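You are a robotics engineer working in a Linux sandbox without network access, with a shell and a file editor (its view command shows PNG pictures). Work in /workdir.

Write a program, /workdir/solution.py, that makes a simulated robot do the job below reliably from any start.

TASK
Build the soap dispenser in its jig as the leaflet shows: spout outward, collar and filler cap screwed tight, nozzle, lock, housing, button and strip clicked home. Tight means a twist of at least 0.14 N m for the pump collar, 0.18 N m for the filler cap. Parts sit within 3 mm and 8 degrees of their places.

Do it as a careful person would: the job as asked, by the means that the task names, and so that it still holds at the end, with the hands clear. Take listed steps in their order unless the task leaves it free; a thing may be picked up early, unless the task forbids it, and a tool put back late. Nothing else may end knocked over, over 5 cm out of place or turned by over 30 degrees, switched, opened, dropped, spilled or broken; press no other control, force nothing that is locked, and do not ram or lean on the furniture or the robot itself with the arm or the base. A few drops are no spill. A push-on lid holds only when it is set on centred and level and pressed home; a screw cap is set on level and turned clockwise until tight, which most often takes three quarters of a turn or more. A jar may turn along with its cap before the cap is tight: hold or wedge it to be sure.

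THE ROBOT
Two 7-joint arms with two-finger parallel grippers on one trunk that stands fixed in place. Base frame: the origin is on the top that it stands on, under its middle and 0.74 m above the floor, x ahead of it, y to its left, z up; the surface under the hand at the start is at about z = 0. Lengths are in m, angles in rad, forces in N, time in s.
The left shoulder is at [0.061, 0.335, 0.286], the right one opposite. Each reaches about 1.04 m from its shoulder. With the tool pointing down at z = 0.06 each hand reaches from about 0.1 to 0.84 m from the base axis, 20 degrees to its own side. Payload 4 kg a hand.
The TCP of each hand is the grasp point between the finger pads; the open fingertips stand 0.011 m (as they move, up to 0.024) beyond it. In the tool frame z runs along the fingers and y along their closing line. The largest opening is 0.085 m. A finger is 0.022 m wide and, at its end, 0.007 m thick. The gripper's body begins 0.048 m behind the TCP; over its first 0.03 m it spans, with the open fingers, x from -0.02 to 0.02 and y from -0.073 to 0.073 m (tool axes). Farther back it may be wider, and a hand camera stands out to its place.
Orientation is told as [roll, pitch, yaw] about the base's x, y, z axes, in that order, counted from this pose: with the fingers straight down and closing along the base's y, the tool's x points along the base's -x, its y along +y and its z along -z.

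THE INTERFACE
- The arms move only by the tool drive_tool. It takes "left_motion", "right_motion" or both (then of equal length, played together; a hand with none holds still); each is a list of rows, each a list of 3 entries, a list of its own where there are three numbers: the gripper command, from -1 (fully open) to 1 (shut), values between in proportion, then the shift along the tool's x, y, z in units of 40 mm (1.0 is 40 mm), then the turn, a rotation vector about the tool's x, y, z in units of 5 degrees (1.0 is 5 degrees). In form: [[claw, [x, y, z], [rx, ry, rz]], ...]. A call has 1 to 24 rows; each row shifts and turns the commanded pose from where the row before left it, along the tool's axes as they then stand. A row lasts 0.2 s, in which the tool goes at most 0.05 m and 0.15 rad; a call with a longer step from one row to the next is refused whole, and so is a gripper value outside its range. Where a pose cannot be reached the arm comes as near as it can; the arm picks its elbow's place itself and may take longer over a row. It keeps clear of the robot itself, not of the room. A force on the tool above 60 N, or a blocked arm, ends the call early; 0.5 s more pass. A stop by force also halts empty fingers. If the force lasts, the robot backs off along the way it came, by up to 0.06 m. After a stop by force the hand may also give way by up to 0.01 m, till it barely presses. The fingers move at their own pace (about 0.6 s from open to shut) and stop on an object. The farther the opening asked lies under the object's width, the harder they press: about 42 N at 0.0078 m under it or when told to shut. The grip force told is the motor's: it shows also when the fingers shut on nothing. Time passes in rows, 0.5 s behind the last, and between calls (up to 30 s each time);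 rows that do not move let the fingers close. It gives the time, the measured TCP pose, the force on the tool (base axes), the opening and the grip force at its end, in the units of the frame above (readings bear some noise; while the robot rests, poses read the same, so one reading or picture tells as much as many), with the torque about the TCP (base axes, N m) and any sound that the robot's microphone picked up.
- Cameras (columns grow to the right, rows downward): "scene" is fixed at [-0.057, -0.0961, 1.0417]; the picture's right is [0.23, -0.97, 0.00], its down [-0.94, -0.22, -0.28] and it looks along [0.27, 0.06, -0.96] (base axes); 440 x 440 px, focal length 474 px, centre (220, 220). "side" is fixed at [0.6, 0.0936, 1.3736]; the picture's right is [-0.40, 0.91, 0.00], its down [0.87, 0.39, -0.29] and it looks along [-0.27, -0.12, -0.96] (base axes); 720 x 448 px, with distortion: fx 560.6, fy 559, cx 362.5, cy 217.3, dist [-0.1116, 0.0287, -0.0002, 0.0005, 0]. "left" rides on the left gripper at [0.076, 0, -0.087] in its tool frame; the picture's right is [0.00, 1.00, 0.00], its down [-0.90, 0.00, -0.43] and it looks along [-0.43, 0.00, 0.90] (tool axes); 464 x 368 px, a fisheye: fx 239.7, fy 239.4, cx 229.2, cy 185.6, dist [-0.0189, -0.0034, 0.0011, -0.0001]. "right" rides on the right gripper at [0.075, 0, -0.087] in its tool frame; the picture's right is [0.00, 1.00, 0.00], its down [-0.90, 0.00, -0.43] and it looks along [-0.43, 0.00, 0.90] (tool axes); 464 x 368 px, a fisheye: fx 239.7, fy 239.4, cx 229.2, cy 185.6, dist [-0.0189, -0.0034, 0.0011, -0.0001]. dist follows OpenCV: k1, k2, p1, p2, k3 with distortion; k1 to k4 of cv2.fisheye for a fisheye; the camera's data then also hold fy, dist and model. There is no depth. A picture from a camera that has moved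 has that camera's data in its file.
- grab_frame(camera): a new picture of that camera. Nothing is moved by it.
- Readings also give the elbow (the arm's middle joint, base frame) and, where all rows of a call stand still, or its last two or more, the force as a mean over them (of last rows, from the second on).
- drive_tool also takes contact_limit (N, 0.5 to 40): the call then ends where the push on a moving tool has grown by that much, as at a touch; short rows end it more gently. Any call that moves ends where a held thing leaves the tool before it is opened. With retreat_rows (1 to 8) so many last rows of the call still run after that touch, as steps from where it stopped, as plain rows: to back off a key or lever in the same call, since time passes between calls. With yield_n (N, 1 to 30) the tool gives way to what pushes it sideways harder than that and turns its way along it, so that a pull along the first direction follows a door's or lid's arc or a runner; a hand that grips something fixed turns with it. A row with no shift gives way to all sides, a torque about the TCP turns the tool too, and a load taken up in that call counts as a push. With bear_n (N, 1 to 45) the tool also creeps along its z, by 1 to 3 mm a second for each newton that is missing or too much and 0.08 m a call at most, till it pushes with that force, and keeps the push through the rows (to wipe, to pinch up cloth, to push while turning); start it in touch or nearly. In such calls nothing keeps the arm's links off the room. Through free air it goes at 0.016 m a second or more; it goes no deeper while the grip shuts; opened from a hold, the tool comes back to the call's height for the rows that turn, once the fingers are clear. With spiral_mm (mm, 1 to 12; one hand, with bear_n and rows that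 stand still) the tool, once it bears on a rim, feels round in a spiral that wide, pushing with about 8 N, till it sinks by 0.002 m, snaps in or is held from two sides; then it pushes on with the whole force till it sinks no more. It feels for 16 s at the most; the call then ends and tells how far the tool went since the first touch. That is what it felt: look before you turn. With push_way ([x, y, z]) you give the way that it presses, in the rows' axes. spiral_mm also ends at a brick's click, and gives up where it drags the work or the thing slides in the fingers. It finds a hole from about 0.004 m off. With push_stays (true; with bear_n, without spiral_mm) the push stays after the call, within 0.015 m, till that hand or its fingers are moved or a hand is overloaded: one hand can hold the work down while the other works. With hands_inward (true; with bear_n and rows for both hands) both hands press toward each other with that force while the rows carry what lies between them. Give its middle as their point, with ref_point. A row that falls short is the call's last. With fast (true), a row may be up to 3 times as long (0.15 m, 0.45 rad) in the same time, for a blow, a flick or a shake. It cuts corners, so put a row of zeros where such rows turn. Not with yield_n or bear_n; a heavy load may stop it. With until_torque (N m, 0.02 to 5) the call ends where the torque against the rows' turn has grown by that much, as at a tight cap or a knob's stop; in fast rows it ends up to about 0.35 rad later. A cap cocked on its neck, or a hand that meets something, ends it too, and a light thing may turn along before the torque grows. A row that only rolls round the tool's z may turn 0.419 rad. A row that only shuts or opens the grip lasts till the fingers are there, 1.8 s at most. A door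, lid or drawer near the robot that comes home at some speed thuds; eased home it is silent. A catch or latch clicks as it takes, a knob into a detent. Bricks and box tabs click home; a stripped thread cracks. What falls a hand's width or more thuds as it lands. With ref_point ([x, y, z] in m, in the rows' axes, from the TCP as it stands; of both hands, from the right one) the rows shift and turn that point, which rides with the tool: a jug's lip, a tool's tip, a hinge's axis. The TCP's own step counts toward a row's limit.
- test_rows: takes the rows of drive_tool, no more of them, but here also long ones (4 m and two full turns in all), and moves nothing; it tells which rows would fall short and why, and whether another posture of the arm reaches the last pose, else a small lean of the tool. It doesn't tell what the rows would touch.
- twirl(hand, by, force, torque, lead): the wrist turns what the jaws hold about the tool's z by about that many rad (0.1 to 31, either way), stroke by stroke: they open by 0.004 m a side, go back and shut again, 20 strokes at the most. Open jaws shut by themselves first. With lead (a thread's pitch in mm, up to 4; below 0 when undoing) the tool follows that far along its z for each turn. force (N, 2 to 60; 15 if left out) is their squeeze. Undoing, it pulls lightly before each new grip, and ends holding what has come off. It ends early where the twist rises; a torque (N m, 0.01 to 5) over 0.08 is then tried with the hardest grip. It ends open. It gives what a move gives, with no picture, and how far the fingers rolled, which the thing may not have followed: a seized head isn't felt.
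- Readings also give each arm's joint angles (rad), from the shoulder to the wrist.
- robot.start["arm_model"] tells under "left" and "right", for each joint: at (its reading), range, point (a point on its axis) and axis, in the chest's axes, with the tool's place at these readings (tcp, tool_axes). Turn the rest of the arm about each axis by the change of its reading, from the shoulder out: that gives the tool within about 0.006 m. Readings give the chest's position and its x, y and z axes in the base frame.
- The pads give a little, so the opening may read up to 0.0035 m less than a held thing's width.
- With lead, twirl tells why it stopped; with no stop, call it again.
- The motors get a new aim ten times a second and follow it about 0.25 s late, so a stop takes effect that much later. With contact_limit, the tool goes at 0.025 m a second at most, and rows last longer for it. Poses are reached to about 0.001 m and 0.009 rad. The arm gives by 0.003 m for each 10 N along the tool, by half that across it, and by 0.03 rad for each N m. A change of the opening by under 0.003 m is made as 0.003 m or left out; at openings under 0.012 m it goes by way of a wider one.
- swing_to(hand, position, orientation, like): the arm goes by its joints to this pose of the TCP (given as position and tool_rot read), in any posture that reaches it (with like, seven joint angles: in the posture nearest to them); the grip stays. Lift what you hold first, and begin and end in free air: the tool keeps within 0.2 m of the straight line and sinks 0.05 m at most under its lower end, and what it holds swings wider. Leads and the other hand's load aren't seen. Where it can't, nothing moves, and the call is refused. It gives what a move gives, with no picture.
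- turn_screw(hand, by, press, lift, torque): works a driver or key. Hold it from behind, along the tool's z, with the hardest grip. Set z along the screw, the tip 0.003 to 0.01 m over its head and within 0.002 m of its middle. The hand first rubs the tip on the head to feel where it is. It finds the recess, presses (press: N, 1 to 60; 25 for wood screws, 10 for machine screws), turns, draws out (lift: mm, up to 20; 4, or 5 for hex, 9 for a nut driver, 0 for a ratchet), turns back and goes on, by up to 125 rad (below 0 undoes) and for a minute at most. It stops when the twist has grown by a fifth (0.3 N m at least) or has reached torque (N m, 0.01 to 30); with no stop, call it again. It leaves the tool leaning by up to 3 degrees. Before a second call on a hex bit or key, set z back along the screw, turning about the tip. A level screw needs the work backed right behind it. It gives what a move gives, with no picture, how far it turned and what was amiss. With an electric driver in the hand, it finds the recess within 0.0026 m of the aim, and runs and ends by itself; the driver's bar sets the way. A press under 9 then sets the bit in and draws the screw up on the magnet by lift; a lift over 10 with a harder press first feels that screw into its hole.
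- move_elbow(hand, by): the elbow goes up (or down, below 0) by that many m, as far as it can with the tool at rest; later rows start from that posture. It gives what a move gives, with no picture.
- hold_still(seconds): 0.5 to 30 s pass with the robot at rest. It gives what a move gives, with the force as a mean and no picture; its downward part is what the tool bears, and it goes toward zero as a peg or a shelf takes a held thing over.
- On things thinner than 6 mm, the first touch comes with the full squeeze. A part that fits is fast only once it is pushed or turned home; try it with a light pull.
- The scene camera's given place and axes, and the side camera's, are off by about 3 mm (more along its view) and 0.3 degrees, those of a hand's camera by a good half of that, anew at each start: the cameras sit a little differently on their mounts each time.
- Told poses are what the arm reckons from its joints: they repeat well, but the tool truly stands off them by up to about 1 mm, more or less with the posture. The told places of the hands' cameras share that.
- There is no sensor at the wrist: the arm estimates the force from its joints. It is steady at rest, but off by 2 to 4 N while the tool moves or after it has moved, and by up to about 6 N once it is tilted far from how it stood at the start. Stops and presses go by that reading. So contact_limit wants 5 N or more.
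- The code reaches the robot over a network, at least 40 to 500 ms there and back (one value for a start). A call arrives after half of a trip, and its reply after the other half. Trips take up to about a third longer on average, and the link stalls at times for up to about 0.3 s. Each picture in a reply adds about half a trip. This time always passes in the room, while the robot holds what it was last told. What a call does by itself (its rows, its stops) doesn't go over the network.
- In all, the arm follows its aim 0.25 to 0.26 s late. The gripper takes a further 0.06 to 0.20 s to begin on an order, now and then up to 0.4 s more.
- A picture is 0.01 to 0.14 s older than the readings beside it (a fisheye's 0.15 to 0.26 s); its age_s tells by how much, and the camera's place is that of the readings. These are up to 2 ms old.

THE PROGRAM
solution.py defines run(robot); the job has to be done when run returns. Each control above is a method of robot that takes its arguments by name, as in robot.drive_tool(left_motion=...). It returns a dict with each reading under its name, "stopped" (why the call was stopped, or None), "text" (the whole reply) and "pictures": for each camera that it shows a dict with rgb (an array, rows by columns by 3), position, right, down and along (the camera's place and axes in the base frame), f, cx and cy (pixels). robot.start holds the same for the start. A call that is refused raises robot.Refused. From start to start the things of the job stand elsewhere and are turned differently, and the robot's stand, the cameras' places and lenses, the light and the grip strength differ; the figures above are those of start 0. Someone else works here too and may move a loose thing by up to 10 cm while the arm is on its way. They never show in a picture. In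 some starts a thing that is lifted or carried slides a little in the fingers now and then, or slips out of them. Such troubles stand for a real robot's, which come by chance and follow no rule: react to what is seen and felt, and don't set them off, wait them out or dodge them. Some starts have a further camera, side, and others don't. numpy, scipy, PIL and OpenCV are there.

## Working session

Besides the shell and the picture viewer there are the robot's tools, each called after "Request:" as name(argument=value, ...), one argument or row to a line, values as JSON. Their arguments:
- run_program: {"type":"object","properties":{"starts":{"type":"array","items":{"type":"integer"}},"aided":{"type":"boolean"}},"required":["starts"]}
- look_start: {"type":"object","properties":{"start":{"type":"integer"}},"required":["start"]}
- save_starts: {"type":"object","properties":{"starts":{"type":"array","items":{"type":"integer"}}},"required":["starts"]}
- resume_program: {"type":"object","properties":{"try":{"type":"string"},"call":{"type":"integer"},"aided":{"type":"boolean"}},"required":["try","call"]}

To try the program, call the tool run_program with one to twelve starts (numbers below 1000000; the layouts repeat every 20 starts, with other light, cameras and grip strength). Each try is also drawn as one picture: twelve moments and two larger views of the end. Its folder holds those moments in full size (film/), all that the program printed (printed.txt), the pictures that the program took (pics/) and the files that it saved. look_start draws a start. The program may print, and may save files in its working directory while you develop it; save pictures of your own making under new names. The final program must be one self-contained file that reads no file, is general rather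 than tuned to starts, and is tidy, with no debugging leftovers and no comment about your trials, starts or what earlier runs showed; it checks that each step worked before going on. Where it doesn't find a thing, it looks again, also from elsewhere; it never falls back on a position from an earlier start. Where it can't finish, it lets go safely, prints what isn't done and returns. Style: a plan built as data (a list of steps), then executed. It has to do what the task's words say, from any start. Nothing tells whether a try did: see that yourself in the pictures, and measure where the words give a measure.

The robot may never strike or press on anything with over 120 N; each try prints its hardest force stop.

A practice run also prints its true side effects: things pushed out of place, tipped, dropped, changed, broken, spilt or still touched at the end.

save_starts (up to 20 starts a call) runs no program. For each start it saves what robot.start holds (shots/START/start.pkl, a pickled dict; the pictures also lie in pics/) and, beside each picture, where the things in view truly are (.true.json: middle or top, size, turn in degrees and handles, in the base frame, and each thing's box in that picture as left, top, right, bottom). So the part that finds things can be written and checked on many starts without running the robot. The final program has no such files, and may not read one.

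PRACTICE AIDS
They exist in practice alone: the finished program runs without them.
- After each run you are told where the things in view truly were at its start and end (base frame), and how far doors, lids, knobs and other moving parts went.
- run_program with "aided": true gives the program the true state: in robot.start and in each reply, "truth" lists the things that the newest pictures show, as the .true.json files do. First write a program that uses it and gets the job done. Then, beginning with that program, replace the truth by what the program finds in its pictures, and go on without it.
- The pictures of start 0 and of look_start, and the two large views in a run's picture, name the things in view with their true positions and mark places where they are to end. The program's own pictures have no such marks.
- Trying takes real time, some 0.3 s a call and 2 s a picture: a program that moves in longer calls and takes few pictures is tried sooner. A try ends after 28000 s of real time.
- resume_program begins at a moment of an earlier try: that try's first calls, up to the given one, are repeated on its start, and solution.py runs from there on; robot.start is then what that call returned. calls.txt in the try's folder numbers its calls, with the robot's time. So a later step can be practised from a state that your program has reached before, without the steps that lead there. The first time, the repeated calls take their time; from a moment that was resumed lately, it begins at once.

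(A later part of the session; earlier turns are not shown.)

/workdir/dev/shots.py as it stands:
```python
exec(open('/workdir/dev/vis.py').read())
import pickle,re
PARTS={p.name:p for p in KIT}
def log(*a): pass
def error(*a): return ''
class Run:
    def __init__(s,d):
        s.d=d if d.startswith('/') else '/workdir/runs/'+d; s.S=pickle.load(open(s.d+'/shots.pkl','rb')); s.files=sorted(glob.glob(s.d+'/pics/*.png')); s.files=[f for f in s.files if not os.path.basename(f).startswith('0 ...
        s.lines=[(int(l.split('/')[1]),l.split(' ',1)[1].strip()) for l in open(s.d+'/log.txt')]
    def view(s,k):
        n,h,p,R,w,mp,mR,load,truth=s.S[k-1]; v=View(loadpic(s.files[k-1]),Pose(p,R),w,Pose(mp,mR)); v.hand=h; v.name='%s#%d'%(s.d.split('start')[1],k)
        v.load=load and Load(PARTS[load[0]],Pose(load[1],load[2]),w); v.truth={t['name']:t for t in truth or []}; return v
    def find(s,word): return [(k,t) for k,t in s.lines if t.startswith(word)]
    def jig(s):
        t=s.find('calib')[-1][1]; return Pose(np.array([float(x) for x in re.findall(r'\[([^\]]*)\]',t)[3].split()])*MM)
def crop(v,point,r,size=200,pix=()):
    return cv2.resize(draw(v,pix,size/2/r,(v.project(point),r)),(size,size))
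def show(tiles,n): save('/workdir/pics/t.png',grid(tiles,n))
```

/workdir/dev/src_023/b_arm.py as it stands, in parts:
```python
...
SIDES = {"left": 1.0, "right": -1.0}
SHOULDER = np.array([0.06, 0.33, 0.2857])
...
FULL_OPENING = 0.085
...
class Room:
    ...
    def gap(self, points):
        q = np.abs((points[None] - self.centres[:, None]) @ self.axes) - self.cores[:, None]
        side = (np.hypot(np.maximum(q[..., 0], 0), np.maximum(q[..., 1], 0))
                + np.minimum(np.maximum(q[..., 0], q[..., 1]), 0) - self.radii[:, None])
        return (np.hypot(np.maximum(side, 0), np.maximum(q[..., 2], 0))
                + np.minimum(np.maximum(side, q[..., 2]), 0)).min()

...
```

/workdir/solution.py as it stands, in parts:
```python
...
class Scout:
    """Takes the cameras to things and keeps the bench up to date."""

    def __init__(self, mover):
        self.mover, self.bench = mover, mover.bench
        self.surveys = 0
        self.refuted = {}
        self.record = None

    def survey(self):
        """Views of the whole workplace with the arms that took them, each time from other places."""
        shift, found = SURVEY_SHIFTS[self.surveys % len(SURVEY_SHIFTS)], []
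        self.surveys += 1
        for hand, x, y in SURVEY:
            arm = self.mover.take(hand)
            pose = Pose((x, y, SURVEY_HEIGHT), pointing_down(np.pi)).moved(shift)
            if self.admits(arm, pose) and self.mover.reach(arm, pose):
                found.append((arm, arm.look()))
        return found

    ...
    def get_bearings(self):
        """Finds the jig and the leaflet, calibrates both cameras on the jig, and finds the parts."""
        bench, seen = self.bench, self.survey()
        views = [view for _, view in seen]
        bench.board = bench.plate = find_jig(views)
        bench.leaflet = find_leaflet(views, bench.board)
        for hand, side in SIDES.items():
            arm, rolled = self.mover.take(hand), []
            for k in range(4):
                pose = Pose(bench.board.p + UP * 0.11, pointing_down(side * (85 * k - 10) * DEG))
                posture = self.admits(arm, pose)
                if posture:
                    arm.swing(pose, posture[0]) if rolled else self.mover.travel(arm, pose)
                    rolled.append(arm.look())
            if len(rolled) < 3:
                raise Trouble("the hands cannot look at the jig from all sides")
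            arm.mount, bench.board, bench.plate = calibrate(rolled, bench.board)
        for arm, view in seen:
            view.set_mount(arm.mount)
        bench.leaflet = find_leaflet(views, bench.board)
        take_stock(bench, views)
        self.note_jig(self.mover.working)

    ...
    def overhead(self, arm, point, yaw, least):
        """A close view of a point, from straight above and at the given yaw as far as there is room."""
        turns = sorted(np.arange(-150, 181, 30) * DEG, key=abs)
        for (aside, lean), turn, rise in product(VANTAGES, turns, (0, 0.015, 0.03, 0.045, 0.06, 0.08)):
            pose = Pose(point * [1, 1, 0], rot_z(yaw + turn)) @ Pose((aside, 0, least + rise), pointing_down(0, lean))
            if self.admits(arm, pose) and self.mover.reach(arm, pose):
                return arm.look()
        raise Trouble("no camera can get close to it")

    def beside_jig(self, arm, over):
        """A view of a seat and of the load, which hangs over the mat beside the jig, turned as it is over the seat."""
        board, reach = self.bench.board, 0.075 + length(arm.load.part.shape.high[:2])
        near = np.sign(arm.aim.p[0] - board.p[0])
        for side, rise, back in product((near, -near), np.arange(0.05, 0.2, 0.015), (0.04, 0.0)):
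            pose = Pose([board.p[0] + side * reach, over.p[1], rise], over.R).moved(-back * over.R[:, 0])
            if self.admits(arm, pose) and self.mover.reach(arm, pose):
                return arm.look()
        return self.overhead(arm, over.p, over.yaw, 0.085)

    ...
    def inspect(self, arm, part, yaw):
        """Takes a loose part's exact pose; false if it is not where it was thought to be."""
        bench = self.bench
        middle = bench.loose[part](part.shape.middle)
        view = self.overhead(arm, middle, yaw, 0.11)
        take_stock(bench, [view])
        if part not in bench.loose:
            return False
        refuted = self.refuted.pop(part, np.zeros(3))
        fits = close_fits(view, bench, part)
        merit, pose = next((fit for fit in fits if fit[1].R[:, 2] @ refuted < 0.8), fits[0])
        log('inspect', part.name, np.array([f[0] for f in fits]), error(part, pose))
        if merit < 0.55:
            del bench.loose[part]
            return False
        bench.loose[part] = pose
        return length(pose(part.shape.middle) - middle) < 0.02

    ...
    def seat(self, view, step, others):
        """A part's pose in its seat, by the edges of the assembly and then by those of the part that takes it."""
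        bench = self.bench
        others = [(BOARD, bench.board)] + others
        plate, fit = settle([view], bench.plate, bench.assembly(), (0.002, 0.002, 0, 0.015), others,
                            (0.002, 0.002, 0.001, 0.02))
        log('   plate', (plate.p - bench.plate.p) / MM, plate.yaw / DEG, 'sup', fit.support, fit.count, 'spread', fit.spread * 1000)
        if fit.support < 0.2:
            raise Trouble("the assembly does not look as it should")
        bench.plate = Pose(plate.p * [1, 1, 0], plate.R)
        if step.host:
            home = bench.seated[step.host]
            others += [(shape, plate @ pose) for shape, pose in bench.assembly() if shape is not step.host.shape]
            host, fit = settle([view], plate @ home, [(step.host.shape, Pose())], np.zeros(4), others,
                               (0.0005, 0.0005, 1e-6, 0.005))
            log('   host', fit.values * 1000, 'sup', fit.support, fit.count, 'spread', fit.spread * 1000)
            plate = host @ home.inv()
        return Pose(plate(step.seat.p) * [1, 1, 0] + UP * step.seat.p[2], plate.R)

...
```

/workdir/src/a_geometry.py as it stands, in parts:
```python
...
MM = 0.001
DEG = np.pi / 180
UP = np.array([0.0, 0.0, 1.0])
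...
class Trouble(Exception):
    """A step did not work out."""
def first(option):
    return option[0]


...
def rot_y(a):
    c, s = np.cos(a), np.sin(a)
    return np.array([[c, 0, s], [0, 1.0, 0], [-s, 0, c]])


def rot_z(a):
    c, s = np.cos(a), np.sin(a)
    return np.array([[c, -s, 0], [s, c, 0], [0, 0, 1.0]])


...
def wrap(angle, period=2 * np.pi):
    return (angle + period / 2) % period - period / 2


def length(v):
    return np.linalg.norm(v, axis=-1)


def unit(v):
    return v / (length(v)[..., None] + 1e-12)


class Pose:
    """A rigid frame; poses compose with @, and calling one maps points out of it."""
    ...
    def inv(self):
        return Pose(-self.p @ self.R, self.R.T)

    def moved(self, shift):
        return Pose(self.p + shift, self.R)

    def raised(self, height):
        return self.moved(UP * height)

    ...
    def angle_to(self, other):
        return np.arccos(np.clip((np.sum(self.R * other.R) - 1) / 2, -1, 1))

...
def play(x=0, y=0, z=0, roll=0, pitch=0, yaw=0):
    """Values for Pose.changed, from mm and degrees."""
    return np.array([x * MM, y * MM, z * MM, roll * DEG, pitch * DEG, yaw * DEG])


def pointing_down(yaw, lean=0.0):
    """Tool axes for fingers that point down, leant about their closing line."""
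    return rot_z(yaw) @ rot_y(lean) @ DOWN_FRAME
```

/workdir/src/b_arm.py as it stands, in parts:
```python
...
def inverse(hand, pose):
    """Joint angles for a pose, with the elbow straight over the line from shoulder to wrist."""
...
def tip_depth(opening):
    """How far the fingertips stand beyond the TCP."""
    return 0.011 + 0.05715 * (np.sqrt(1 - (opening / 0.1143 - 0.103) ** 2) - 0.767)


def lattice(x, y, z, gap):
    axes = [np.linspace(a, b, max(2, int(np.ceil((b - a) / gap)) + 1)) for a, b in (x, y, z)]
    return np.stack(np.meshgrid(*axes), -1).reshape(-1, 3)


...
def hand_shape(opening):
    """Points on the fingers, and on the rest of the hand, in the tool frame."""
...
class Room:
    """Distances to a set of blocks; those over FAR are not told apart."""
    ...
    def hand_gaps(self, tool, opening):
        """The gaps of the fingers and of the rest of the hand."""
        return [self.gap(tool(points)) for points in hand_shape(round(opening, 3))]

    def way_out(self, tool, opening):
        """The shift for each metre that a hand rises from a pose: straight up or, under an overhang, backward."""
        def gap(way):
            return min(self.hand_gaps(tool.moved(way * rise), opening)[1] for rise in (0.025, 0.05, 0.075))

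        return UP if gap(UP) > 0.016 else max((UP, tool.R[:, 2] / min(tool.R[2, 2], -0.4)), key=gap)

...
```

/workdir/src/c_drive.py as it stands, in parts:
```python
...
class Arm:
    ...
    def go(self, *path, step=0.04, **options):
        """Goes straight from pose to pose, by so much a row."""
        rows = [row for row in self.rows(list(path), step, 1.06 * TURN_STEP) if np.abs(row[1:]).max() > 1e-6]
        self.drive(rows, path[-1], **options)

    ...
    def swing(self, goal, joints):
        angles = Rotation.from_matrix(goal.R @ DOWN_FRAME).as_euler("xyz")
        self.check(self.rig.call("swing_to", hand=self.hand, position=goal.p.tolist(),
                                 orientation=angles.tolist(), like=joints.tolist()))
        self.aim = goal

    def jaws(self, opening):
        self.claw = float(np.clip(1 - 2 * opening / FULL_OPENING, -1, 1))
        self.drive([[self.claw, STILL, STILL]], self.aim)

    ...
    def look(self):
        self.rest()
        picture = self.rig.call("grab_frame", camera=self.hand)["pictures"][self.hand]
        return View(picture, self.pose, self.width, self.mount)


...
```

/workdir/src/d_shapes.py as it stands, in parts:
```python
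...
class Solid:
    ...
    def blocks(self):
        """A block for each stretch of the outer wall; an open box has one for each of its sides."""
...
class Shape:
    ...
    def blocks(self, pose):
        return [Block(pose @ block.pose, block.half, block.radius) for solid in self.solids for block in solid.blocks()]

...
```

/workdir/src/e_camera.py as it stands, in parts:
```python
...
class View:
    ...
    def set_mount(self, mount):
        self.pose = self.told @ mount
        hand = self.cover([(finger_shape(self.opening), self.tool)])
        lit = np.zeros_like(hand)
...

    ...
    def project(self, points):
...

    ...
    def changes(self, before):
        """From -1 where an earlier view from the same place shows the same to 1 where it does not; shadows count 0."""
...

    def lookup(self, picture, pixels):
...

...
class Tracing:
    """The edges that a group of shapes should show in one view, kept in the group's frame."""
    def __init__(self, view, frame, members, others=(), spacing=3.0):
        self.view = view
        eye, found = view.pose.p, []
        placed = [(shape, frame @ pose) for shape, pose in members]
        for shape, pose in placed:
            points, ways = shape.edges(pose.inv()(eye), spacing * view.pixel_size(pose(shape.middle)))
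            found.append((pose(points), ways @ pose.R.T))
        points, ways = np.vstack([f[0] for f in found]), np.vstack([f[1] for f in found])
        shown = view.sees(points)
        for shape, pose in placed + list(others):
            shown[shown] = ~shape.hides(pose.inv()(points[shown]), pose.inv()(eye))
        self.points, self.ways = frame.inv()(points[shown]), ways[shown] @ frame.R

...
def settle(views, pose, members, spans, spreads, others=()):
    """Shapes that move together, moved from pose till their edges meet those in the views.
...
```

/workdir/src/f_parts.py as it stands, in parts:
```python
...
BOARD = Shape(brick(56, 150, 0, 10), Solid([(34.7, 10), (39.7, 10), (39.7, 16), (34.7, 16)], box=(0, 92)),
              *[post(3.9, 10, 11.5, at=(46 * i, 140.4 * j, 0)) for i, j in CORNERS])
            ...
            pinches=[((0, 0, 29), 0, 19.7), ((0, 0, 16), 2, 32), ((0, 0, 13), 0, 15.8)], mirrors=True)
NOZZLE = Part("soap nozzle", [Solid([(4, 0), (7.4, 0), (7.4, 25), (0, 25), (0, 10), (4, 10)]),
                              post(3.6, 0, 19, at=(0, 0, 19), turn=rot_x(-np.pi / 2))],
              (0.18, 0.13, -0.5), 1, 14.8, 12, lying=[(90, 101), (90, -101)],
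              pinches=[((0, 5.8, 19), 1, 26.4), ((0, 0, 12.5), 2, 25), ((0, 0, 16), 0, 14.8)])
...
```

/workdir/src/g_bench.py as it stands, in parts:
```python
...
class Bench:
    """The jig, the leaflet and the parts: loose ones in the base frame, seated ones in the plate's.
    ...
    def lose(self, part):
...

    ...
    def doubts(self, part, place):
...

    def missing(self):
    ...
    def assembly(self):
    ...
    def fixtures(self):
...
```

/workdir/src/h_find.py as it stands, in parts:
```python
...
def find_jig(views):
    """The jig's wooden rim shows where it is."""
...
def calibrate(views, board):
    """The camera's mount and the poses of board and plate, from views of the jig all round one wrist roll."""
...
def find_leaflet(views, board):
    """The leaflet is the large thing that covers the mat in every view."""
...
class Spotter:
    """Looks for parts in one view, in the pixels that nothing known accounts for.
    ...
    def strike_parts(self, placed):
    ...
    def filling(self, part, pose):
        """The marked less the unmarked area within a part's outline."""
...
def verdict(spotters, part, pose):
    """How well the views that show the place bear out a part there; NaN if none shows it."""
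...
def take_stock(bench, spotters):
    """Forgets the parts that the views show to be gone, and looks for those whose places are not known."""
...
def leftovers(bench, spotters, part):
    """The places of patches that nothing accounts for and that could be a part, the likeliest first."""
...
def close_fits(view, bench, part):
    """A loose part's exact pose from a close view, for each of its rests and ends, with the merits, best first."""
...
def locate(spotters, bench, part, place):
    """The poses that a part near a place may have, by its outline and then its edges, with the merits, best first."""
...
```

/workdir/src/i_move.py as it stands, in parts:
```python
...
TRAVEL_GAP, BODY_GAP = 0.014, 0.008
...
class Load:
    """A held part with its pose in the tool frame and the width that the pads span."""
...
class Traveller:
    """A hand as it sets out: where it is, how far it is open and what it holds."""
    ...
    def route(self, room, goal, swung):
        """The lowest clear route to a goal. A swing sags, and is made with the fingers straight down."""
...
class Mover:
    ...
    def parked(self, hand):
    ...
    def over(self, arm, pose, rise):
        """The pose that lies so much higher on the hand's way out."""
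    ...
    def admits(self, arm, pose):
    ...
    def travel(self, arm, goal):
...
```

View /workdir/pics/t.png

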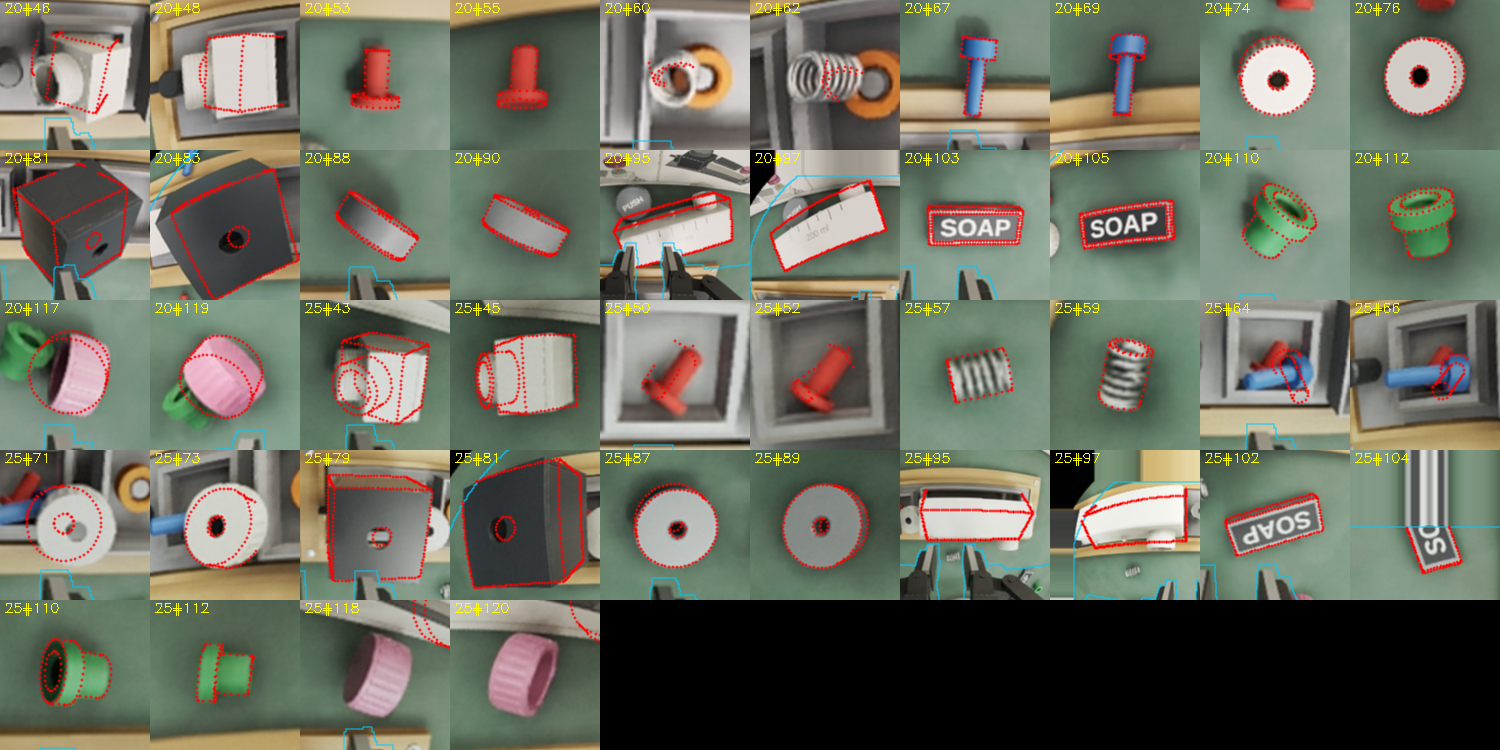

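```bash
cd /workdir; cat > src/j_grip.py <<'E'


# ---------------------------------------------------------------- choosing grips

LEANS = np.array([0, 20, -20, 35, -35, 45, -45, 55, -55]) * DEG
PAD_PLACES = [(0.0, 0.005), (0.0067, 0.0043), (-0.0067, 0.0043)]
FINGER_GAP, TABLE_GAP = 0.0008, 0.001
APPROACH, LANDING_HEIGHT = 0.07, 0.016
EASY, NO_PROGRESS = 5.0, 8.0
UPRIGHT, WILL_STAND = 4 * DEG, 15 * DEG
SPOTS = lattice((0.17, 0.57), (-0.3, 0.32), (0, 0), 0.02)[::2]


@dataclass
class Grip:
    """How a hand takes a part. If the part is only to be moved, landing is the tool's pose for setting it down."""
    hand: str
    tool: Pose
    load: Load
    opening: float
    landing: Pose = None


def lowest(tool, width):
    """The heights of the fingers and of the rest of the hand."""
    return [tool(points)[:, 2].min() for points in hand_shape(round(width, 3))]


def righting(load, tilt):
    """The tool's lean that stands a load up, or lays one that is upside down on its side; None if there is none."""
    up = load.pose.R[:, 2]
    lean = np.arctan2(up[0], -up[2])
    if tilt > 125 * DEG:
        lean -= np.copysign(np.pi / 2, lean)
    return lean if abs(up[1]) < 0.25 and abs(lean) < 70 * DEG else None


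def setting_down(load, lean):
    """The tool's pose, at a lean, when its load rests on the origin; None if the hand would touch first."""
    rest, shape = Pose(R=pointing_down(0, lean)) @ load.pose, load.part.shape
    hold = Pose(-np.r_[rest(shape.middle)[:2], rest(shape.points)[:, 2].min()], pointing_down(0, lean))
    fingers, body = lowest(hold, load.width)
    return hold if fingers > 0.5 * TABLE_GAP and body > BODY_GAP else None


def closing_along(line):
    """Tool axes that close along a line, or level if it is nearly so, with the fingers as far down as they go."""
    y = unit(line * [1, 1, abs(line[2]) > 0.25])
    z = unit(y * y[2] - UP)
    return np.stack([np.cross(y, z), y, z], 1)


def pinches(part, pose):
    """The ways to pinch a part as it rests, as cost, tool pose, load and pose for setting down."""
    itself = Room(part.shape.blocks(pose))
    for rank, (middle, axis, width) in enumerate(part.pinches):
        for turn in part.turns if axis != 2 or part.ways else part.turns[:1]:
            line = (pose @ turn).R[:, axis]
            slope = abs(line[2])
            if slope > (0.7 if part.ways or axis == 2 else 0.14):
                continue
            for side, lean, (x, inset) in product((1, -1), LEANS, PAD_PLACES):
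                axes = closing_along(side * line) @ rot_y(lean)
                tool = Pose((pose @ turn)(middle) - axes @ [x, 0, tip_depth(width) - inset], axes)
                fingers, body = lowest(tool, width)
                short = max(0.0, TABLE_GAP - fingers)
                if short > 0.0015 or body < BODY_GAP or min(itself.hand_gaps(tool, width + 0.008)) < 0.0015:
                    continue
                tool, cost = tool.raised(short), abs(lean) + 300 * short + 40 * abs(x) + 2 * slope + 0.7 * rank
                load = Load(part, tool.inv() @ pose, width)
                stand = righting(load, pose.tilt)
                if stand is not None and pose.tilt > UPRIGHT:
                    yield cost + 5 * max(0, abs(stand) - 1), tool, load, setting_down(load, np.clip(stand, -1.02, 1.02))
                yield cost + NO_PROGRESS, tool, load, setting_down(load, lean)


class Planner:
    """Finds grips that keep clear of the other things, and that differ from those tried in vain."""

    def __init__(self, mover):
        self.mover, self.bench = mover, mover.bench
        self.tried = []

    def choose(self, part, seat, hands):
        """A grip that takes a part to its seat; failing that, one that stands it up or makes room, or None."""
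        grip = self.direct(part, seat, hands) or self.shifting(part, hands)
        for neighbour in self.neighbours(part):
            grip = grip or self.shifting(neighbour, hands)
        return grip

    def neighbours(self, part):
        points = self.bench.loose[part](part.shape.points)
        gaps = {other: Room(other.shape.blocks(pose)).gap(points)
                for other, pose in self.bench.loose.items() if other is not part}
        return sorted((other for other in gaps if gaps[other] < 0.06), key=gaps.get)

    def access(self, hand, room, tool, width):
        """The cost, the opening and the joint angles with which a hand comes down round a part; None if it cannot."""
        if not room.posture(hand, [tool]):
            return None
        closed, found = room.hand_gaps(tool, width), []
        for spread in (0.016, 0.008):
            opening = min(width + spread, FULL_OPENING)
            fingers, body = np.minimum(closed, room.hand_gaps(tool, opening))
            if fingers > FINGER_GAP and body > BODY_GAP:
                found.append((np.interp(fingers, (0, 0.003, 0.008), (12, 2.5, 0)) + np.interp(body, (0, 0.02), (2, 0))
                              + 150 * (0.016 - spread), opening))
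        high = found and tool.moved(APPROACH * room.way_out(tool, width))
        posture = high and room.posture(hand, [high, tool])
        if not posture or room.hand_gaps(high, width)[1] < TRAVEL_GAP + 0.004:
            return None
        cost, opening = min(found)
        cost += 3 * sum(side == hand and length(tool.p - pose.p) < 0.03 and tool.angle_to(pose) < 0.3
                        for side, pose in self.tried)
        return cost + 0.3 * self.mover.parked(hand) + 4 * max(0, -SIDES[hand] * tool.p[1]), opening, posture[1]

    def direct(self, part, seat, hands):
        pose, found = self.bench.loose[part], []
        if pose.tilt > UPRIGHT:
            return None
        for hand, side in product(hands, (1, -1)):
            room = self.mover.room(hand, but=part)
            hold = Pose(UP * (part.tip + tip_depth(part.width)), pointing_down(side * np.pi / 2))
            posture = room.posture(hand, [(seat @ hold).raised(APPROACH), seat @ hold])
            for turn in part.turns if posture else ():
                access = self.access(hand, room, pose @ turn @ hold, part.width)
                if access and access[0] < NO_PROGRESS:
                    cost, opening, joints = access
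                    cost += (0.3 * abs(joints - posture[1]).max() + 0.3 * abs(posture[1][6])
                             + 0.5 * abs(wrap((pose @ turn).yaw - seat.yaw)))
                    found.append((cost, Grip(hand, pose @ turn @ hold, Load(part, hold.inv(), part.width), opening)))
        return min(found, key=first)[1] if found else None

    def takes(self, part, pose, hands, most=np.inf):
        """The pinches that a hand can get at, as cost, grip, pose for setting down and joint angles."""
        rooms = {hand: self.mover.room(hand, but=part) for hand in hands}
        for cost, tool, load, hold in pinches(part, pose):
            for hand in hands if hold and cost < most else ():
                access = self.access(hand, rooms[hand], tool, load.width)
                if access and cost + access[0] < most:
                    yield cost + access[0], Grip(hand, tool, load, access[1]), hold, access[2]

    def shifting(self, part, hands):
        """A grip that takes a part to a roomy spot, and sets it down upright if it can."""
        kinds, found = {}, [(np.inf, None)]
        for take in sorted(self.takes(part, self.bench.loose[part], hands), key=first):
            grip, hold = take[1:3]
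            kinds.setdefault((grip.hand, *np.round(4 * grip.tool.R).flat, round(4 * hold.R[2, 0])), take)
        for cost, grip, hold, joints in list(kinds.values())[:24]:
            if cost + 1.5 < min(found, key=first)[0]:
                traveller = Traveller(grip.hand, grip.tool, joints, grip.load.width, grip.load)
                more, grip.landing = self.landing(traveller, hold, onward=True)
                found.append((cost + more, grip))
        return min(found, key=first)[1]

    def landing(self, traveller, hold, onward):
        """The cost and the tool's pose for setting a load down on a roomy spot.

        If onward, it has to stand there, or lie so that it is easily stood up.
        """
        hand, load, here = traveller.hand, traveller.load, traveller.pose.p
        room, spots, found = self.mover.room(hand, but=load.part), [], []
        free = 0.028 + length((hold(load.points))[:, :2]).max()
        for spot in sorted(SPOTS + [0, self.bench.board.p[1], 0], key=lambda spot: length(spot - here)):
            if (room.gap(spot[None]) > free and all(length(spot - other) > 0.05 for other in spots)
                    and all(length(spot[:2] - SHOULDER[:2] * [1, side]) > 0.27 for side in (1, -1))):
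                spots.append(spot)
        for spot, yaw in product(spots[:14], np.arange(0, 360, 30) * DEG):
            goal = Pose(spot, rot_z(yaw)) @ hold
            access = self.access(hand, room, goal, load.width)
            if access:
                found.append((access[0] + abs(access[2] - traveller.joints).max() + 3 * length(spot - here), goal))
        for cost, goal in sorted(found, key=first)[:20]:
            rest = goal @ load.pose
            if ((not onward or rest.tilt < WILL_STAND or any(self.takes(load.part, rest, SIDES, EASY)))
                    and traveller.route(room, goal.raised(LANDING_HEIGHT), swung=True)):
                return cost, goal
        return np.inf, None
E
cat > src/k_scout.py <<'E'


# ---------------------------------------------------------------- looking

SURVEY = [("right", 0.45, -0.3), ("right", 0.19, -0.3), ("right", 0.19, -0.06), ("right", 0.45, -0.06),
          ("left", 0.45, 0.38), ("left", 0.19, 0.38), ("left", 0.19, 0.16), ("left", 0.45, 0.16)]
SURVEY_SHIFTS = [(0, 0, 0), (-0.05, 0.05, 0.03), (0.04, -0.05, 0.02)]
SURVEY_HEIGHT, JIG_HEIGHT, CLOSE_HEIGHT = 0.3, 0.16, 0.11
STRAIGHT_ABOVE = [(0.07, 0.0), (0.03, 0.0), (0.04, 25 * DEG), (-0.02, 0.0), (0.08, 30 * DEG)]
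ASLANT = [(0.0, 0.0), (0.04, 0.0), (-0.04, 0.0), (0.04, 25 * DEG), (0.08, 30 * DEG)]
SURE = 0.9


class Scout:
    """Takes the cameras to things and keeps the bench up to date."""

    def __init__(self, mover):
        self.mover, self.bench = mover, mover.bench
        self.surveys = 0
        self.refuted = {}
        self.record = []

    def nearer_arm(self, point):
        return self.mover.take("left" if point[1] > 0 else "right")

    def survey(self):
        """Views of the whole workplace with the arms that took them, each time from other places."""
        shift, found = SURVEY_SHIFTS[self.surveys % len(SURVEY_SHIFTS)], []
        self.surveys += 1
        for hand, x, y in SURVEY:
            arm = self.mover.take(hand)
            pose = Pose((x, y, SURVEY_HEIGHT), pointing_down(np.pi)).moved(shift)
            if self.mover.admits(arm, pose) and self.mover.reach(arm, pose):
                found.append((arm, arm.look()))
        return found

    def rolled(self, arm, height, yaws):
        """Views of the jig from over its middle, with the wrist rolled to each yaw that it can have."""
        views = []
        for yaw in yaws:
            pose = Pose(self.bench.board.p + UP * height, pointing_down(SIDES[arm.hand] * yaw * DEG))
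            if self.mover.admits(arm, pose):
                if not views:
                    self.mover.travel(arm, pose)
                arm.swing(pose, inverse(arm.hand, pose))
                views.append(arm.look())
        return views

    def view_jig(self):
        """Views of the jig from its two ends; they are always taken from the same places, so as to be compared."""
        arm = self.nearer_arm(self.bench.board.p)
        arm.jaws(FULL_OPENING)
        return self.rolled(arm, JIG_HEIGHT, (90, 270))

    def get_bearings(self):
        """Finds the jig and the leaflet, calibrates both cameras on the jig, and finds the parts."""
        bench, seen = self.bench, self.survey()
        views = [view for _, view in seen]
        bench.board = bench.plate = find_jig(views)
        bench.leaflet = find_leaflet(views, bench.board)
        for hand in reversed(SIDES):
            arm = self.mover.take(hand)
            around = self.rolled(arm, CLOSE_HEIGHT, (-10, 75, 160, 245))
            if len(around) < 3:
                raise Trouble("the hands cannot look at the jig from all sides")
            arm.mount, bench.board, bench.plate = calibrate(around, bench.board)
        for arm, view in seen:
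            view.set_mount(arm.mount)
        bench.leaflet = find_leaflet(views, bench.board)
        take_stock(bench, [Spotter(view, bench) for view in views])
        self.record = self.view_jig()

    def overhead(self, arm, point, yaw, least, vantages=STRAIGHT_ABOVE):
        """A close view of a point, from the first vantage and at the given yaw as far as there is room."""
        turns, tries = sorted(np.arange(-150, 181, 30) * DEG, key=abs), 0
        for (aside, lean), turn, rise in product(vantages, turns, (0, 0.015, 0.03, 0.045, 0.06, 0.08)):
            pose = Pose(point * [1, 1, 0], rot_z(yaw + turn)) @ Pose((aside, 0, least + rise), pointing_down(0, lean))
            if self.mover.admits(arm, pose):
                if self.mover.reach(arm, pose):
                    return arm.look()
                if (tries := tries + 1) > 8:
                    break
        raise Trouble("no camera can get close to it")

    def jig_spotters(self):
        return [Spotter(view, self.bench, before) for view, before in zip(self.view_jig(), self.record)]

    def sweeps(self, part, surveys):
        """Sets of views in which to look for a part: round its last place, on the jig, and then everywhere."""
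        bench, place = self.bench, self.bench.astray.pop(part, None)
        if place is not None:
            yield [Spotter(self.overhead(self.nearer_arm(place), place, np.pi, JIG_HEIGHT), bench)]
        if part in bench.upset:
            yield self.jig_spotters()
        for _ in range(surveys):
            spotters = [Spotter(view, bench) for _, view in self.survey()]
            bench.loose = {other: pose for other, pose in bench.loose.items()
                           if other in bench.upset or np.isnan(verdict(spotters, other, pose))}
            yield spotters

    def search(self, part, surveys):
        """Looks for a part whose place is not known; whether it was found."""
        for spotters in self.sweeps(part, surveys):
            take_stock(self.bench, spotters)
            log('search', part.name, len(spotters), 'missing', [p.name for p in self.bench.missing()])
            if part in self.bench.loose:
                return True
            if any(self.examine(self.nearer_arm(place), part, place) for place in leftovers(self.bench, spotters, part)[:2]):
                return True
        return False

    def inspect(self, arm, part, yaw):
        """Takes a loose part's exact pose; false if it is not where it was thought to be."""
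        bench = self.bench
        middle = bench.loose[part](part.shape.middle)
        if part not in bench.upset:
            view = self.overhead(arm, middle, yaw, CLOSE_HEIGHT)
            take_stock(bench, [Spotter(view, bench)])
            if part not in bench.loose or length(bench.loose[part](part.shape.middle) - middle) > 0.02:
                return False
            fits = close_fits(view, bench, part)
            merit, pose = self.likeliest(part, fits)
            log('inspect', part.name, np.array([f[0] for f in fits]), error(part, pose))
            if merit > SURE:
                bench.loose[part] = pose
                return True
        bench.lose(part)
        return self.examine(arm, part, middle)

    def likeliest(self, part, fits):
        """The best fit, leaving out those with the ends the way round that the fingers have found wrong."""
        refuted = self.refuted.get(part, np.zeros(3))
        return next((fit for fit in fits if fit[1].R[:, 2] @ refuted < 0.8), fits[0])

    def examine(self, arm, part, place):
        """Looks at a place from three sides for a part that may lie any way up; whether it is there."""
        bench = self.bench
        near_jig = Room(BOARD.blocks(bench.board)).gap(place[None] * [1, 1, 0]) < 0.03
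        spotters = self.jig_spotters() if near_jig else []
        self.mover.take(arm.hand)
        for yaw in np.array([60, 180, 300]) * DEG * SIDES[arm.hand]:
            view = self.overhead(arm, place, yaw, 0.08 + part.shape.size.max() / 2, ASLANT)
            spotters.append(Spotter(view, bench))
        for spotter in spotters:
            spotter.strike_parts(bench.loose.items())
        fits = locate(spotters, bench, part, place)
        merit, pose = self.likeliest(part, fits)
        log('examine', part.name, len(spotters), place, np.array([f[0] for f in fits[:4]]), error(part, pose))
        if not merit > SURE + 0.1 - 0.1 * bench.doubts(part, place):
            bench.mistaken.append((part, place))
            return False
        bench.loose[part] = pose
        bench.astray.pop(part, None)
        bench.upset.add(part)
        return True

    def beside_jig(self, arm, over):
        """A view of a seat and of the load, which hangs over the mat beside the jig, turned as it is over the seat."""
        board, reach = self.bench.board, 0.075 + length(arm.load.part.shape.high[:2])
        near = np.sign(arm.aim.p[0] - board.p[0])
        for side, rise, back in product((near, -near), np.arange(0.05, 0.2, 0.015), (0.04, 0.0)):
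            pose = Pose([board.p[0] + side * reach, over.p[1], rise], over.R).moved(-back * over.R[:, 0])
            if self.mover.admits(arm, pose) and self.mover.reach(arm, pose):
                return arm.look()
        return self.overhead(arm, over.p, over.yaw, 0.085)

    def seat(self, view, step, others):
        """A part's pose in its seat, by the edges of the assembly and then by those of the part that takes it."""
        bench = self.bench
        others = [(BOARD, bench.board)] + others
        plate, fit = settle([view], bench.plate, bench.assembly(), play(2, 2, yaw=0.9), play(2, 2, 1, yaw=1.1), others)
        log('   plate', (plate.p - bench.plate.p) / MM, plate.yaw / DEG, 'sup', fit.support, fit.count)
        if fit.support < 0.2:
            raise Trouble("the assembly does not look as it should")
        bench.plate = Pose(plate.p * [1, 1, 0], plate.R)
        if step.host:
            home = bench.seated[step.host]
            others += [(shape, plate @ pose) for shape, pose in bench.assembly() if shape is not step.host.shape]
            host, fit = settle([view], plate @ home, [(step.host.shape, Pose())], play(), play(0.5, 0.5, yaw=0.3), others)
            log('   host', fit.values * 1000, 'sup', fit.support, fit.count)
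            plate = host @ home.inv()
        return Pose(plate(step.seat.p) * [1, 1, 0] + UP * step.seat.p[2], plate.R)

    def in_place(self, views, step):
        """Whether the jig has changed, since it was last recorded, where a part should show in its seat."""
        part, home = step.part, self.bench.plate @ step.seat
        changed = []
        for view, before in zip(views, self.record):
            tracing = Tracing(view, home, [(part.shape, Pose())], self.bench.fixtures(), spacing=1.5)
            near = cv2.dilate(view.changes(before), np.ones((3, 3), np.uint8))
            changed += list(view.lookup(near, view.project(home(tracing.points))) > 0)
        log('   in place', part.name, np.mean(changed), len(changed), error(part, home))
        return np.mean(changed) > 0.25


def in_hand(view, load, spans, spreads):
    """A load as the view shows it, moved along and about its own axes, and how well it fits."""
    pose, fit = settle([view], view.tool @ load.pose, [(load.part.shape, Pose())], spans, spreads)
    return Load(load.part, view.tool.inv() @ pose, load.width), fit.support
E
cat > /tmp/held.py <<'E'
import sys,time
exec(open('/workdir/dev/shots.py').read())
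rows=[];tiles=[]
for d in sorted(glob.glob('/workdir/runs/023_*')):
    r=Run(d)
    for word in ('held','beside','again'):
      for k,t in r.find(word):
        n,h,p,R,w,mp,mR,load,truth=r.S[k-1]
        if not load or load[0]!='soap nozzle': continue
        v=r.view(k); T=v.truth.get(load[0])
        L,s=in_hand(v,v.load,play(0,1,yaw=25),play(0.3,0.6,0.5,yaw=6))
        P=v.tool@L.pose; P0=v.tool@v.load.pose
        print(d[-2:],word,'toward' if L.pose.R[0,1]>0 else 'away  ','sup %.2f'%s,'spin %.1f'%(wrap(P.yaw-P0.yaw)/DEG),'err %.1f'%(wrap(P.yaw-(T['yaw']+90)*DEG)/DEG) if T else '',end=' | ' if word!='again' else '\n')
        tr=Tracing(v,P,[(NOZZLE.shape,Pose())]); tiles.append(crop(v,P(NOZZLE.shape.middle),45,130,v.project(P(tr.points))))
    print()
show(tiles,9)
E
python3 /tmp/held.py | grep .
```

```text
13 held away   sup 0.65 spin -1.0 err -1.1 | 13 beside away   sup 0.72 spin 0.0 err 0.4 | 13 again away   sup 0.69 spin 0.3 err 0.2
14 held away   sup 0.59 spin -0.4 err 0.9 | 14 beside away   sup 0.67 spin -0.3 err 0.5 | 14 again away   sup 0.67 spin -0.4 err 0.4
15 held away   sup 0.37 spin 10.1 err -0.4 | 15 beside away   sup 0.55 spin 12.7 err 1.5 | 15 again away   sup 0.59 spin 12.8 err 2.1
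19 held away   sup 0.60 spin -2.3 err -1.2 | 19 beside away   sup 0.67 spin 0.4 err 1.4 | 19 again away   sup 0.66 spin 0.5 err 1.5
27 held away   sup 0.59 spin -0.1 err 0.1 | 27 beside away   sup 0.59 spin -1.1 err -0.9 | 27 again away   sup 0.60 spin -1.7 err -1.5
40 held away   sup 0.67 spin 0.5 err -0.9 | 40 beside away   sup 0.81 spin 0.3 err -1.0 | 40 again away   sup 0.78 spin 0.4 err -1.0
57 held away   sup 0.62 spin -1.8 err -1.4 | 57 beside away   sup 0.75 spin -0.2 err -0.0 | 57 again away   sup 0.74 spin 0.1 err 0.3
t6 held away   sup 0.46 spin -0.1 err 0.0 | t6 beside away   sup 0.58 spin -0.5 err -0.4 | t6 again away   sup 0.55 spin 1.0 err 1.2
t8 held away   sup 0.59 spin 1.1 err 1.4 | t8 beside away   sup 0.66 spin 0.2 err 0.5 | t8 again away   sup 0.65 spin 0.7 err 1.0
t9 held away   sup 0.50 spin 1.3 err -0.5 | t9 beside away   sup 0.35 spin -22.9 err -40.9 | t9 again away   sup 0.41 spin -14.9 err -32.9
```

View /workdir/pics/t.png

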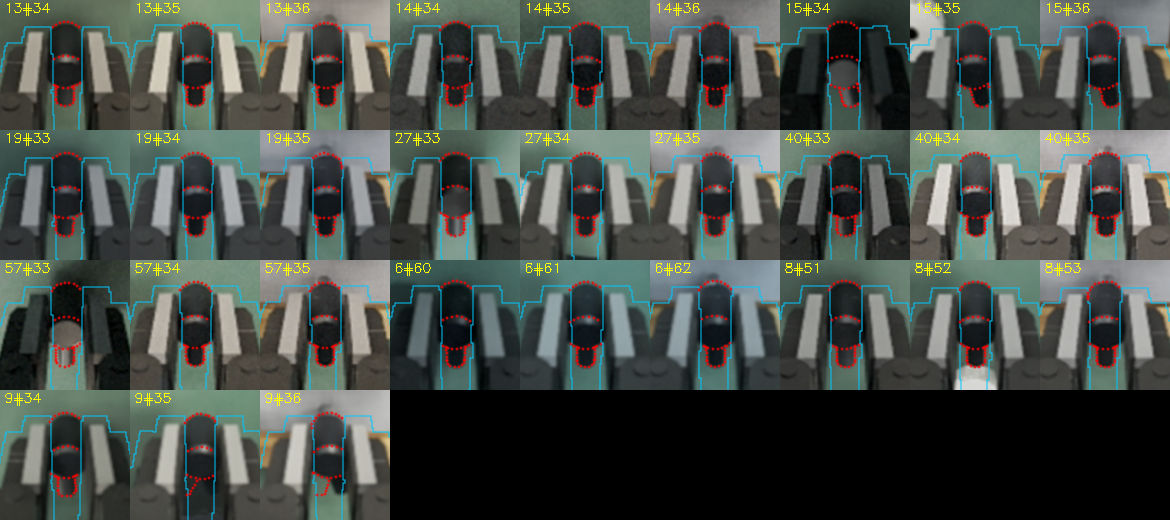

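```bash
cd /workdir; cat >> src/k_scout.py <<'E'


def spun(view, bench, load):
    """A load that can spin in the fingers, turned as its outline against the mat shows it."""
    spotter = Spotter(view, bench)
    poses = [load.pose.changed(play(yaw=turn)) for turn in sorted(range(-36, 37, 2), key=abs)]
    rough = max(poses, key=lambda pose: spotter.filling(load.part, view.tool @ pose))
    return in_hand(view, Load(load.part, rough, load.width), play(), play(0.2, 0.2, 0.2, yaw=3))[0]
E
cat > /tmp/held.py <<'E'
import sys,time
exec(open('/workdir/dev/shots.py').read())
from collections import defaultdict
H=defaultdict(list); A=defaultdict(list)
for d in sorted(glob.glob('/workdir/runs/023_*')+glob.glob('/workdir/runs/021_*')):
    r=Run(d)
    try: B=Bench(); B.board=B.plate=r.jig()
    except Exception: continue
    for word in ('held','beside','again'):
      for k,t in r.find(word):
        if k>len(r.S): continue
        n,h,p,R,w,mp,mR,load,truth=r.S[k-1]
        if not load: continue
        name=load[0]
        if word=='again' and name!='soap nozzle': continue
        v=r.view(k); T=v.truth.get(name); part=v.load.part
        if word=='again':
            P=v.tool@spun(v,B,v.load).pose; print('%s%s:%.1f'%(d[-2:],'T' if v.load.pose.R[0,1]>0 else '',wrap(P.yaw-(T['yaw']+90)*DEG)/DEG),end=' '); continue
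        if word=='held':
            Ln,sn=in_hand(v,v.load,play(y=1.5),play(0.3,0.5,0.7)); Lw,sw=in_hand(v,v.load,play(y=7),play(0.3,0.5,0.7))
            H[name].append(sw); dy=(Lw.pose.p-Ln.pose.p)[0]/MM
            if abs(dy)>0.7 or sn<0.3: print('\nHELD',v.name,name,'near %.2f wide %.2f dy %.1f'%(sn,sw,dy),np.round(v.tool.R.T@((v.tool@Lw.pose)(part.shape.middle)-T['centre'])/MM,1) if T else '',end='')
        else:
            Ln,sn=in_hand(v,v.load,play(),play(0.4,0.6,0.7,roll=1.5)); Lw,sw=in_hand(v,v.load,play(y=6,z=10,roll=12),play(0.4,0.6,0.7,roll=1.5))
            A[name].append(sn); e=v.tool.R.T@((v.tool@v.load.pose)(part.shape.middle)-T['centre'])/MM if T else np.zeros(3)
            if sw>sn*1.15 or abs(e).max()>2.5 or sn<0.3: print('\nAIR',v.name,name,'near %.2f wide %.2f'%(sn,sw),np.round((Lw.pose.p-v.load.pose.p)/MM,1),'true err',np.round(e,1),T and T['tilt'],end='')
print()
for n in H: print(n,np.round(np.percentile(H[n],[0,10,50]),2),np.round(np.percentile(A[n],[0,10,50]),2))
E
python3 /tmp/held.py
```

```text
AIR 13#20 tank seal near 0.52 wide 0.69 [-2.7 -0.4  1.6] true err [-0.6  0.2  0.4] 2
AIR 13#84 soap tank near 0.39 wide 0.64 [-0.7 -1.2  3.5] true err [-1.1  0.9 -2.7] 113:-0.0 
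HELD 14#26 lock barrel near 0.17 wide 0.33 dy -5.3 [-0.8  0.3  0.2]
AIR 14#27 lock barrel near 0.25 wide 0.56 [-3.6 -0.4 -6.3] true err [ 5.2  0.6 -0.3] 2
AIR 14#59 blue piston near 0.61 wide 0.72 [ 0.1 -0.1 -1.1] true err [0.  0.1 1. ] 0
AIR 14#84 soap tank near 0.57 wide 0.57 [ 0.  -1.1 -0.4] true err [-0.6  2.5  0.9] 014:0.6 
HELD 15#26 lock barrel near 0.49 wide 0.29 dy -4.9 [-5.6  0.4  0.1]
HELD 15#34 soap nozzle near 0.24 wide 0.24 dy 0.0 [-0.6 -0.2  0.9]
AIR 15#20 tank seal near 0.63 wide 0.74 [-1.2  0.2  0.8] true err [-0.8  0.5 -0.3] 1
AIR 15#27 lock barrel near 0.45 wide 0.53 [-3.2  0.2  6.7] true err [-0.9  0.8  0.1] 1
AIR 15#59 blue piston near 0.54 wide 0.63 [-2.   0.3  3.7] true err [-0.  -0.8  0.3] 015:2.3 
AIR 16#20 tank seal near 0.58 wide 0.69 [-1.7 -0.3  2.3] true err [0.  0.6 0.2] 1
AIR 19#34 soap nozzle near 0.70 wide 0.81 [-2.6  0.2  2.6] true err [ 0.8 -0.7  1. ] 0
AIR 19#83 soap tank near 0.62 wide 0.51 [-6.5  0.4  4. ] true err [-2.9 -1.3  0.9] 019:1.0 
AIR 27#64 pump spring near 0.53 wide 0.62 [-6.   0.5  7. ] true err [-0.1 -0.   0.4] 027:-1.1 
HELD 40#51 pump spring near 0.56 wide 0.45 dy 3.6 [2.8 1.2 0.3]
AIR 40#92 soap tank near 0.38 wide 0.43 [-5.7  0.4  3.6] true err [-1.7 -0.9  0.5] 040:-0.6 
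AIR 5#20 tank seal near 0.58 wide 0.70 [-1.2  0.5  1.7] true err [-1.6  1.1 -0.1] 1
AIR 57#52 pump spring near 0.60 wide 0.70 [-6.1  0.1  8.8] true err [-0.8  0.4  0.1] 1
AIR 57#58 blue piston near 0.62 wide 0.75 [-0.8 -0.2  2.1] true err [-0.3  0.5  0. ] 157:1.1 t6:1.1 
HELD 8#70 pump spring near 0.58 wide 0.63 dy -1.3 [0.1 0.2 0.8]t8:2.1 
AIR 9#35 soap nozzle near 0.37 wide 0.43 [-5.9  0.3  9. ] true err [ 0.2 -1.4  0.3] 0
AIR 9#60 blue piston near 0.48 wide 0.67 [ 2.9  0.2 -6.3] true err [-0.4 -0.4  0.8] 0t9:-0.6 
tank seal [0.42 0.46 0.52] [0.5  0.53 0.58]
lock barrel [0.29 0.32 0.36] [0.25 0.43 0.6 ]
soap nozzle [0.24 0.44 0.58] [0.37 0.4  0.7 ]
pump body [0.51 0.54 0.58] [0.59 0.61 0.63]
check valve [0.36 0.37 0.5 ] [0.43 0.46 0.57]
pump spring [0.45 0.49 0.59] [0.53 0.58 0.62]
blue piston [0.44 0.45 0.62] [0.48 0.53 0.62]
pump collar [0.68 0.73 0.77] [0.68 0.68 0.72]
pump housing [0.51 0.52 0.7 ] [0.64 0.66 0.71]
push button [0.54 0.55 0.6 ] [0.45 0.48 0.52]
soap tank [0.56 0.56 0.58] [0.38 0.39 0.57]
front strip [0.63 0.67 0.72] [0.65 0.67 0.7 ]
filler sieve [0.41 0.42 0.46] [0.48 0.48 0.5 ]
filler cap [0.6  0.63 0.74] [0.75 0.78 0.81]
```

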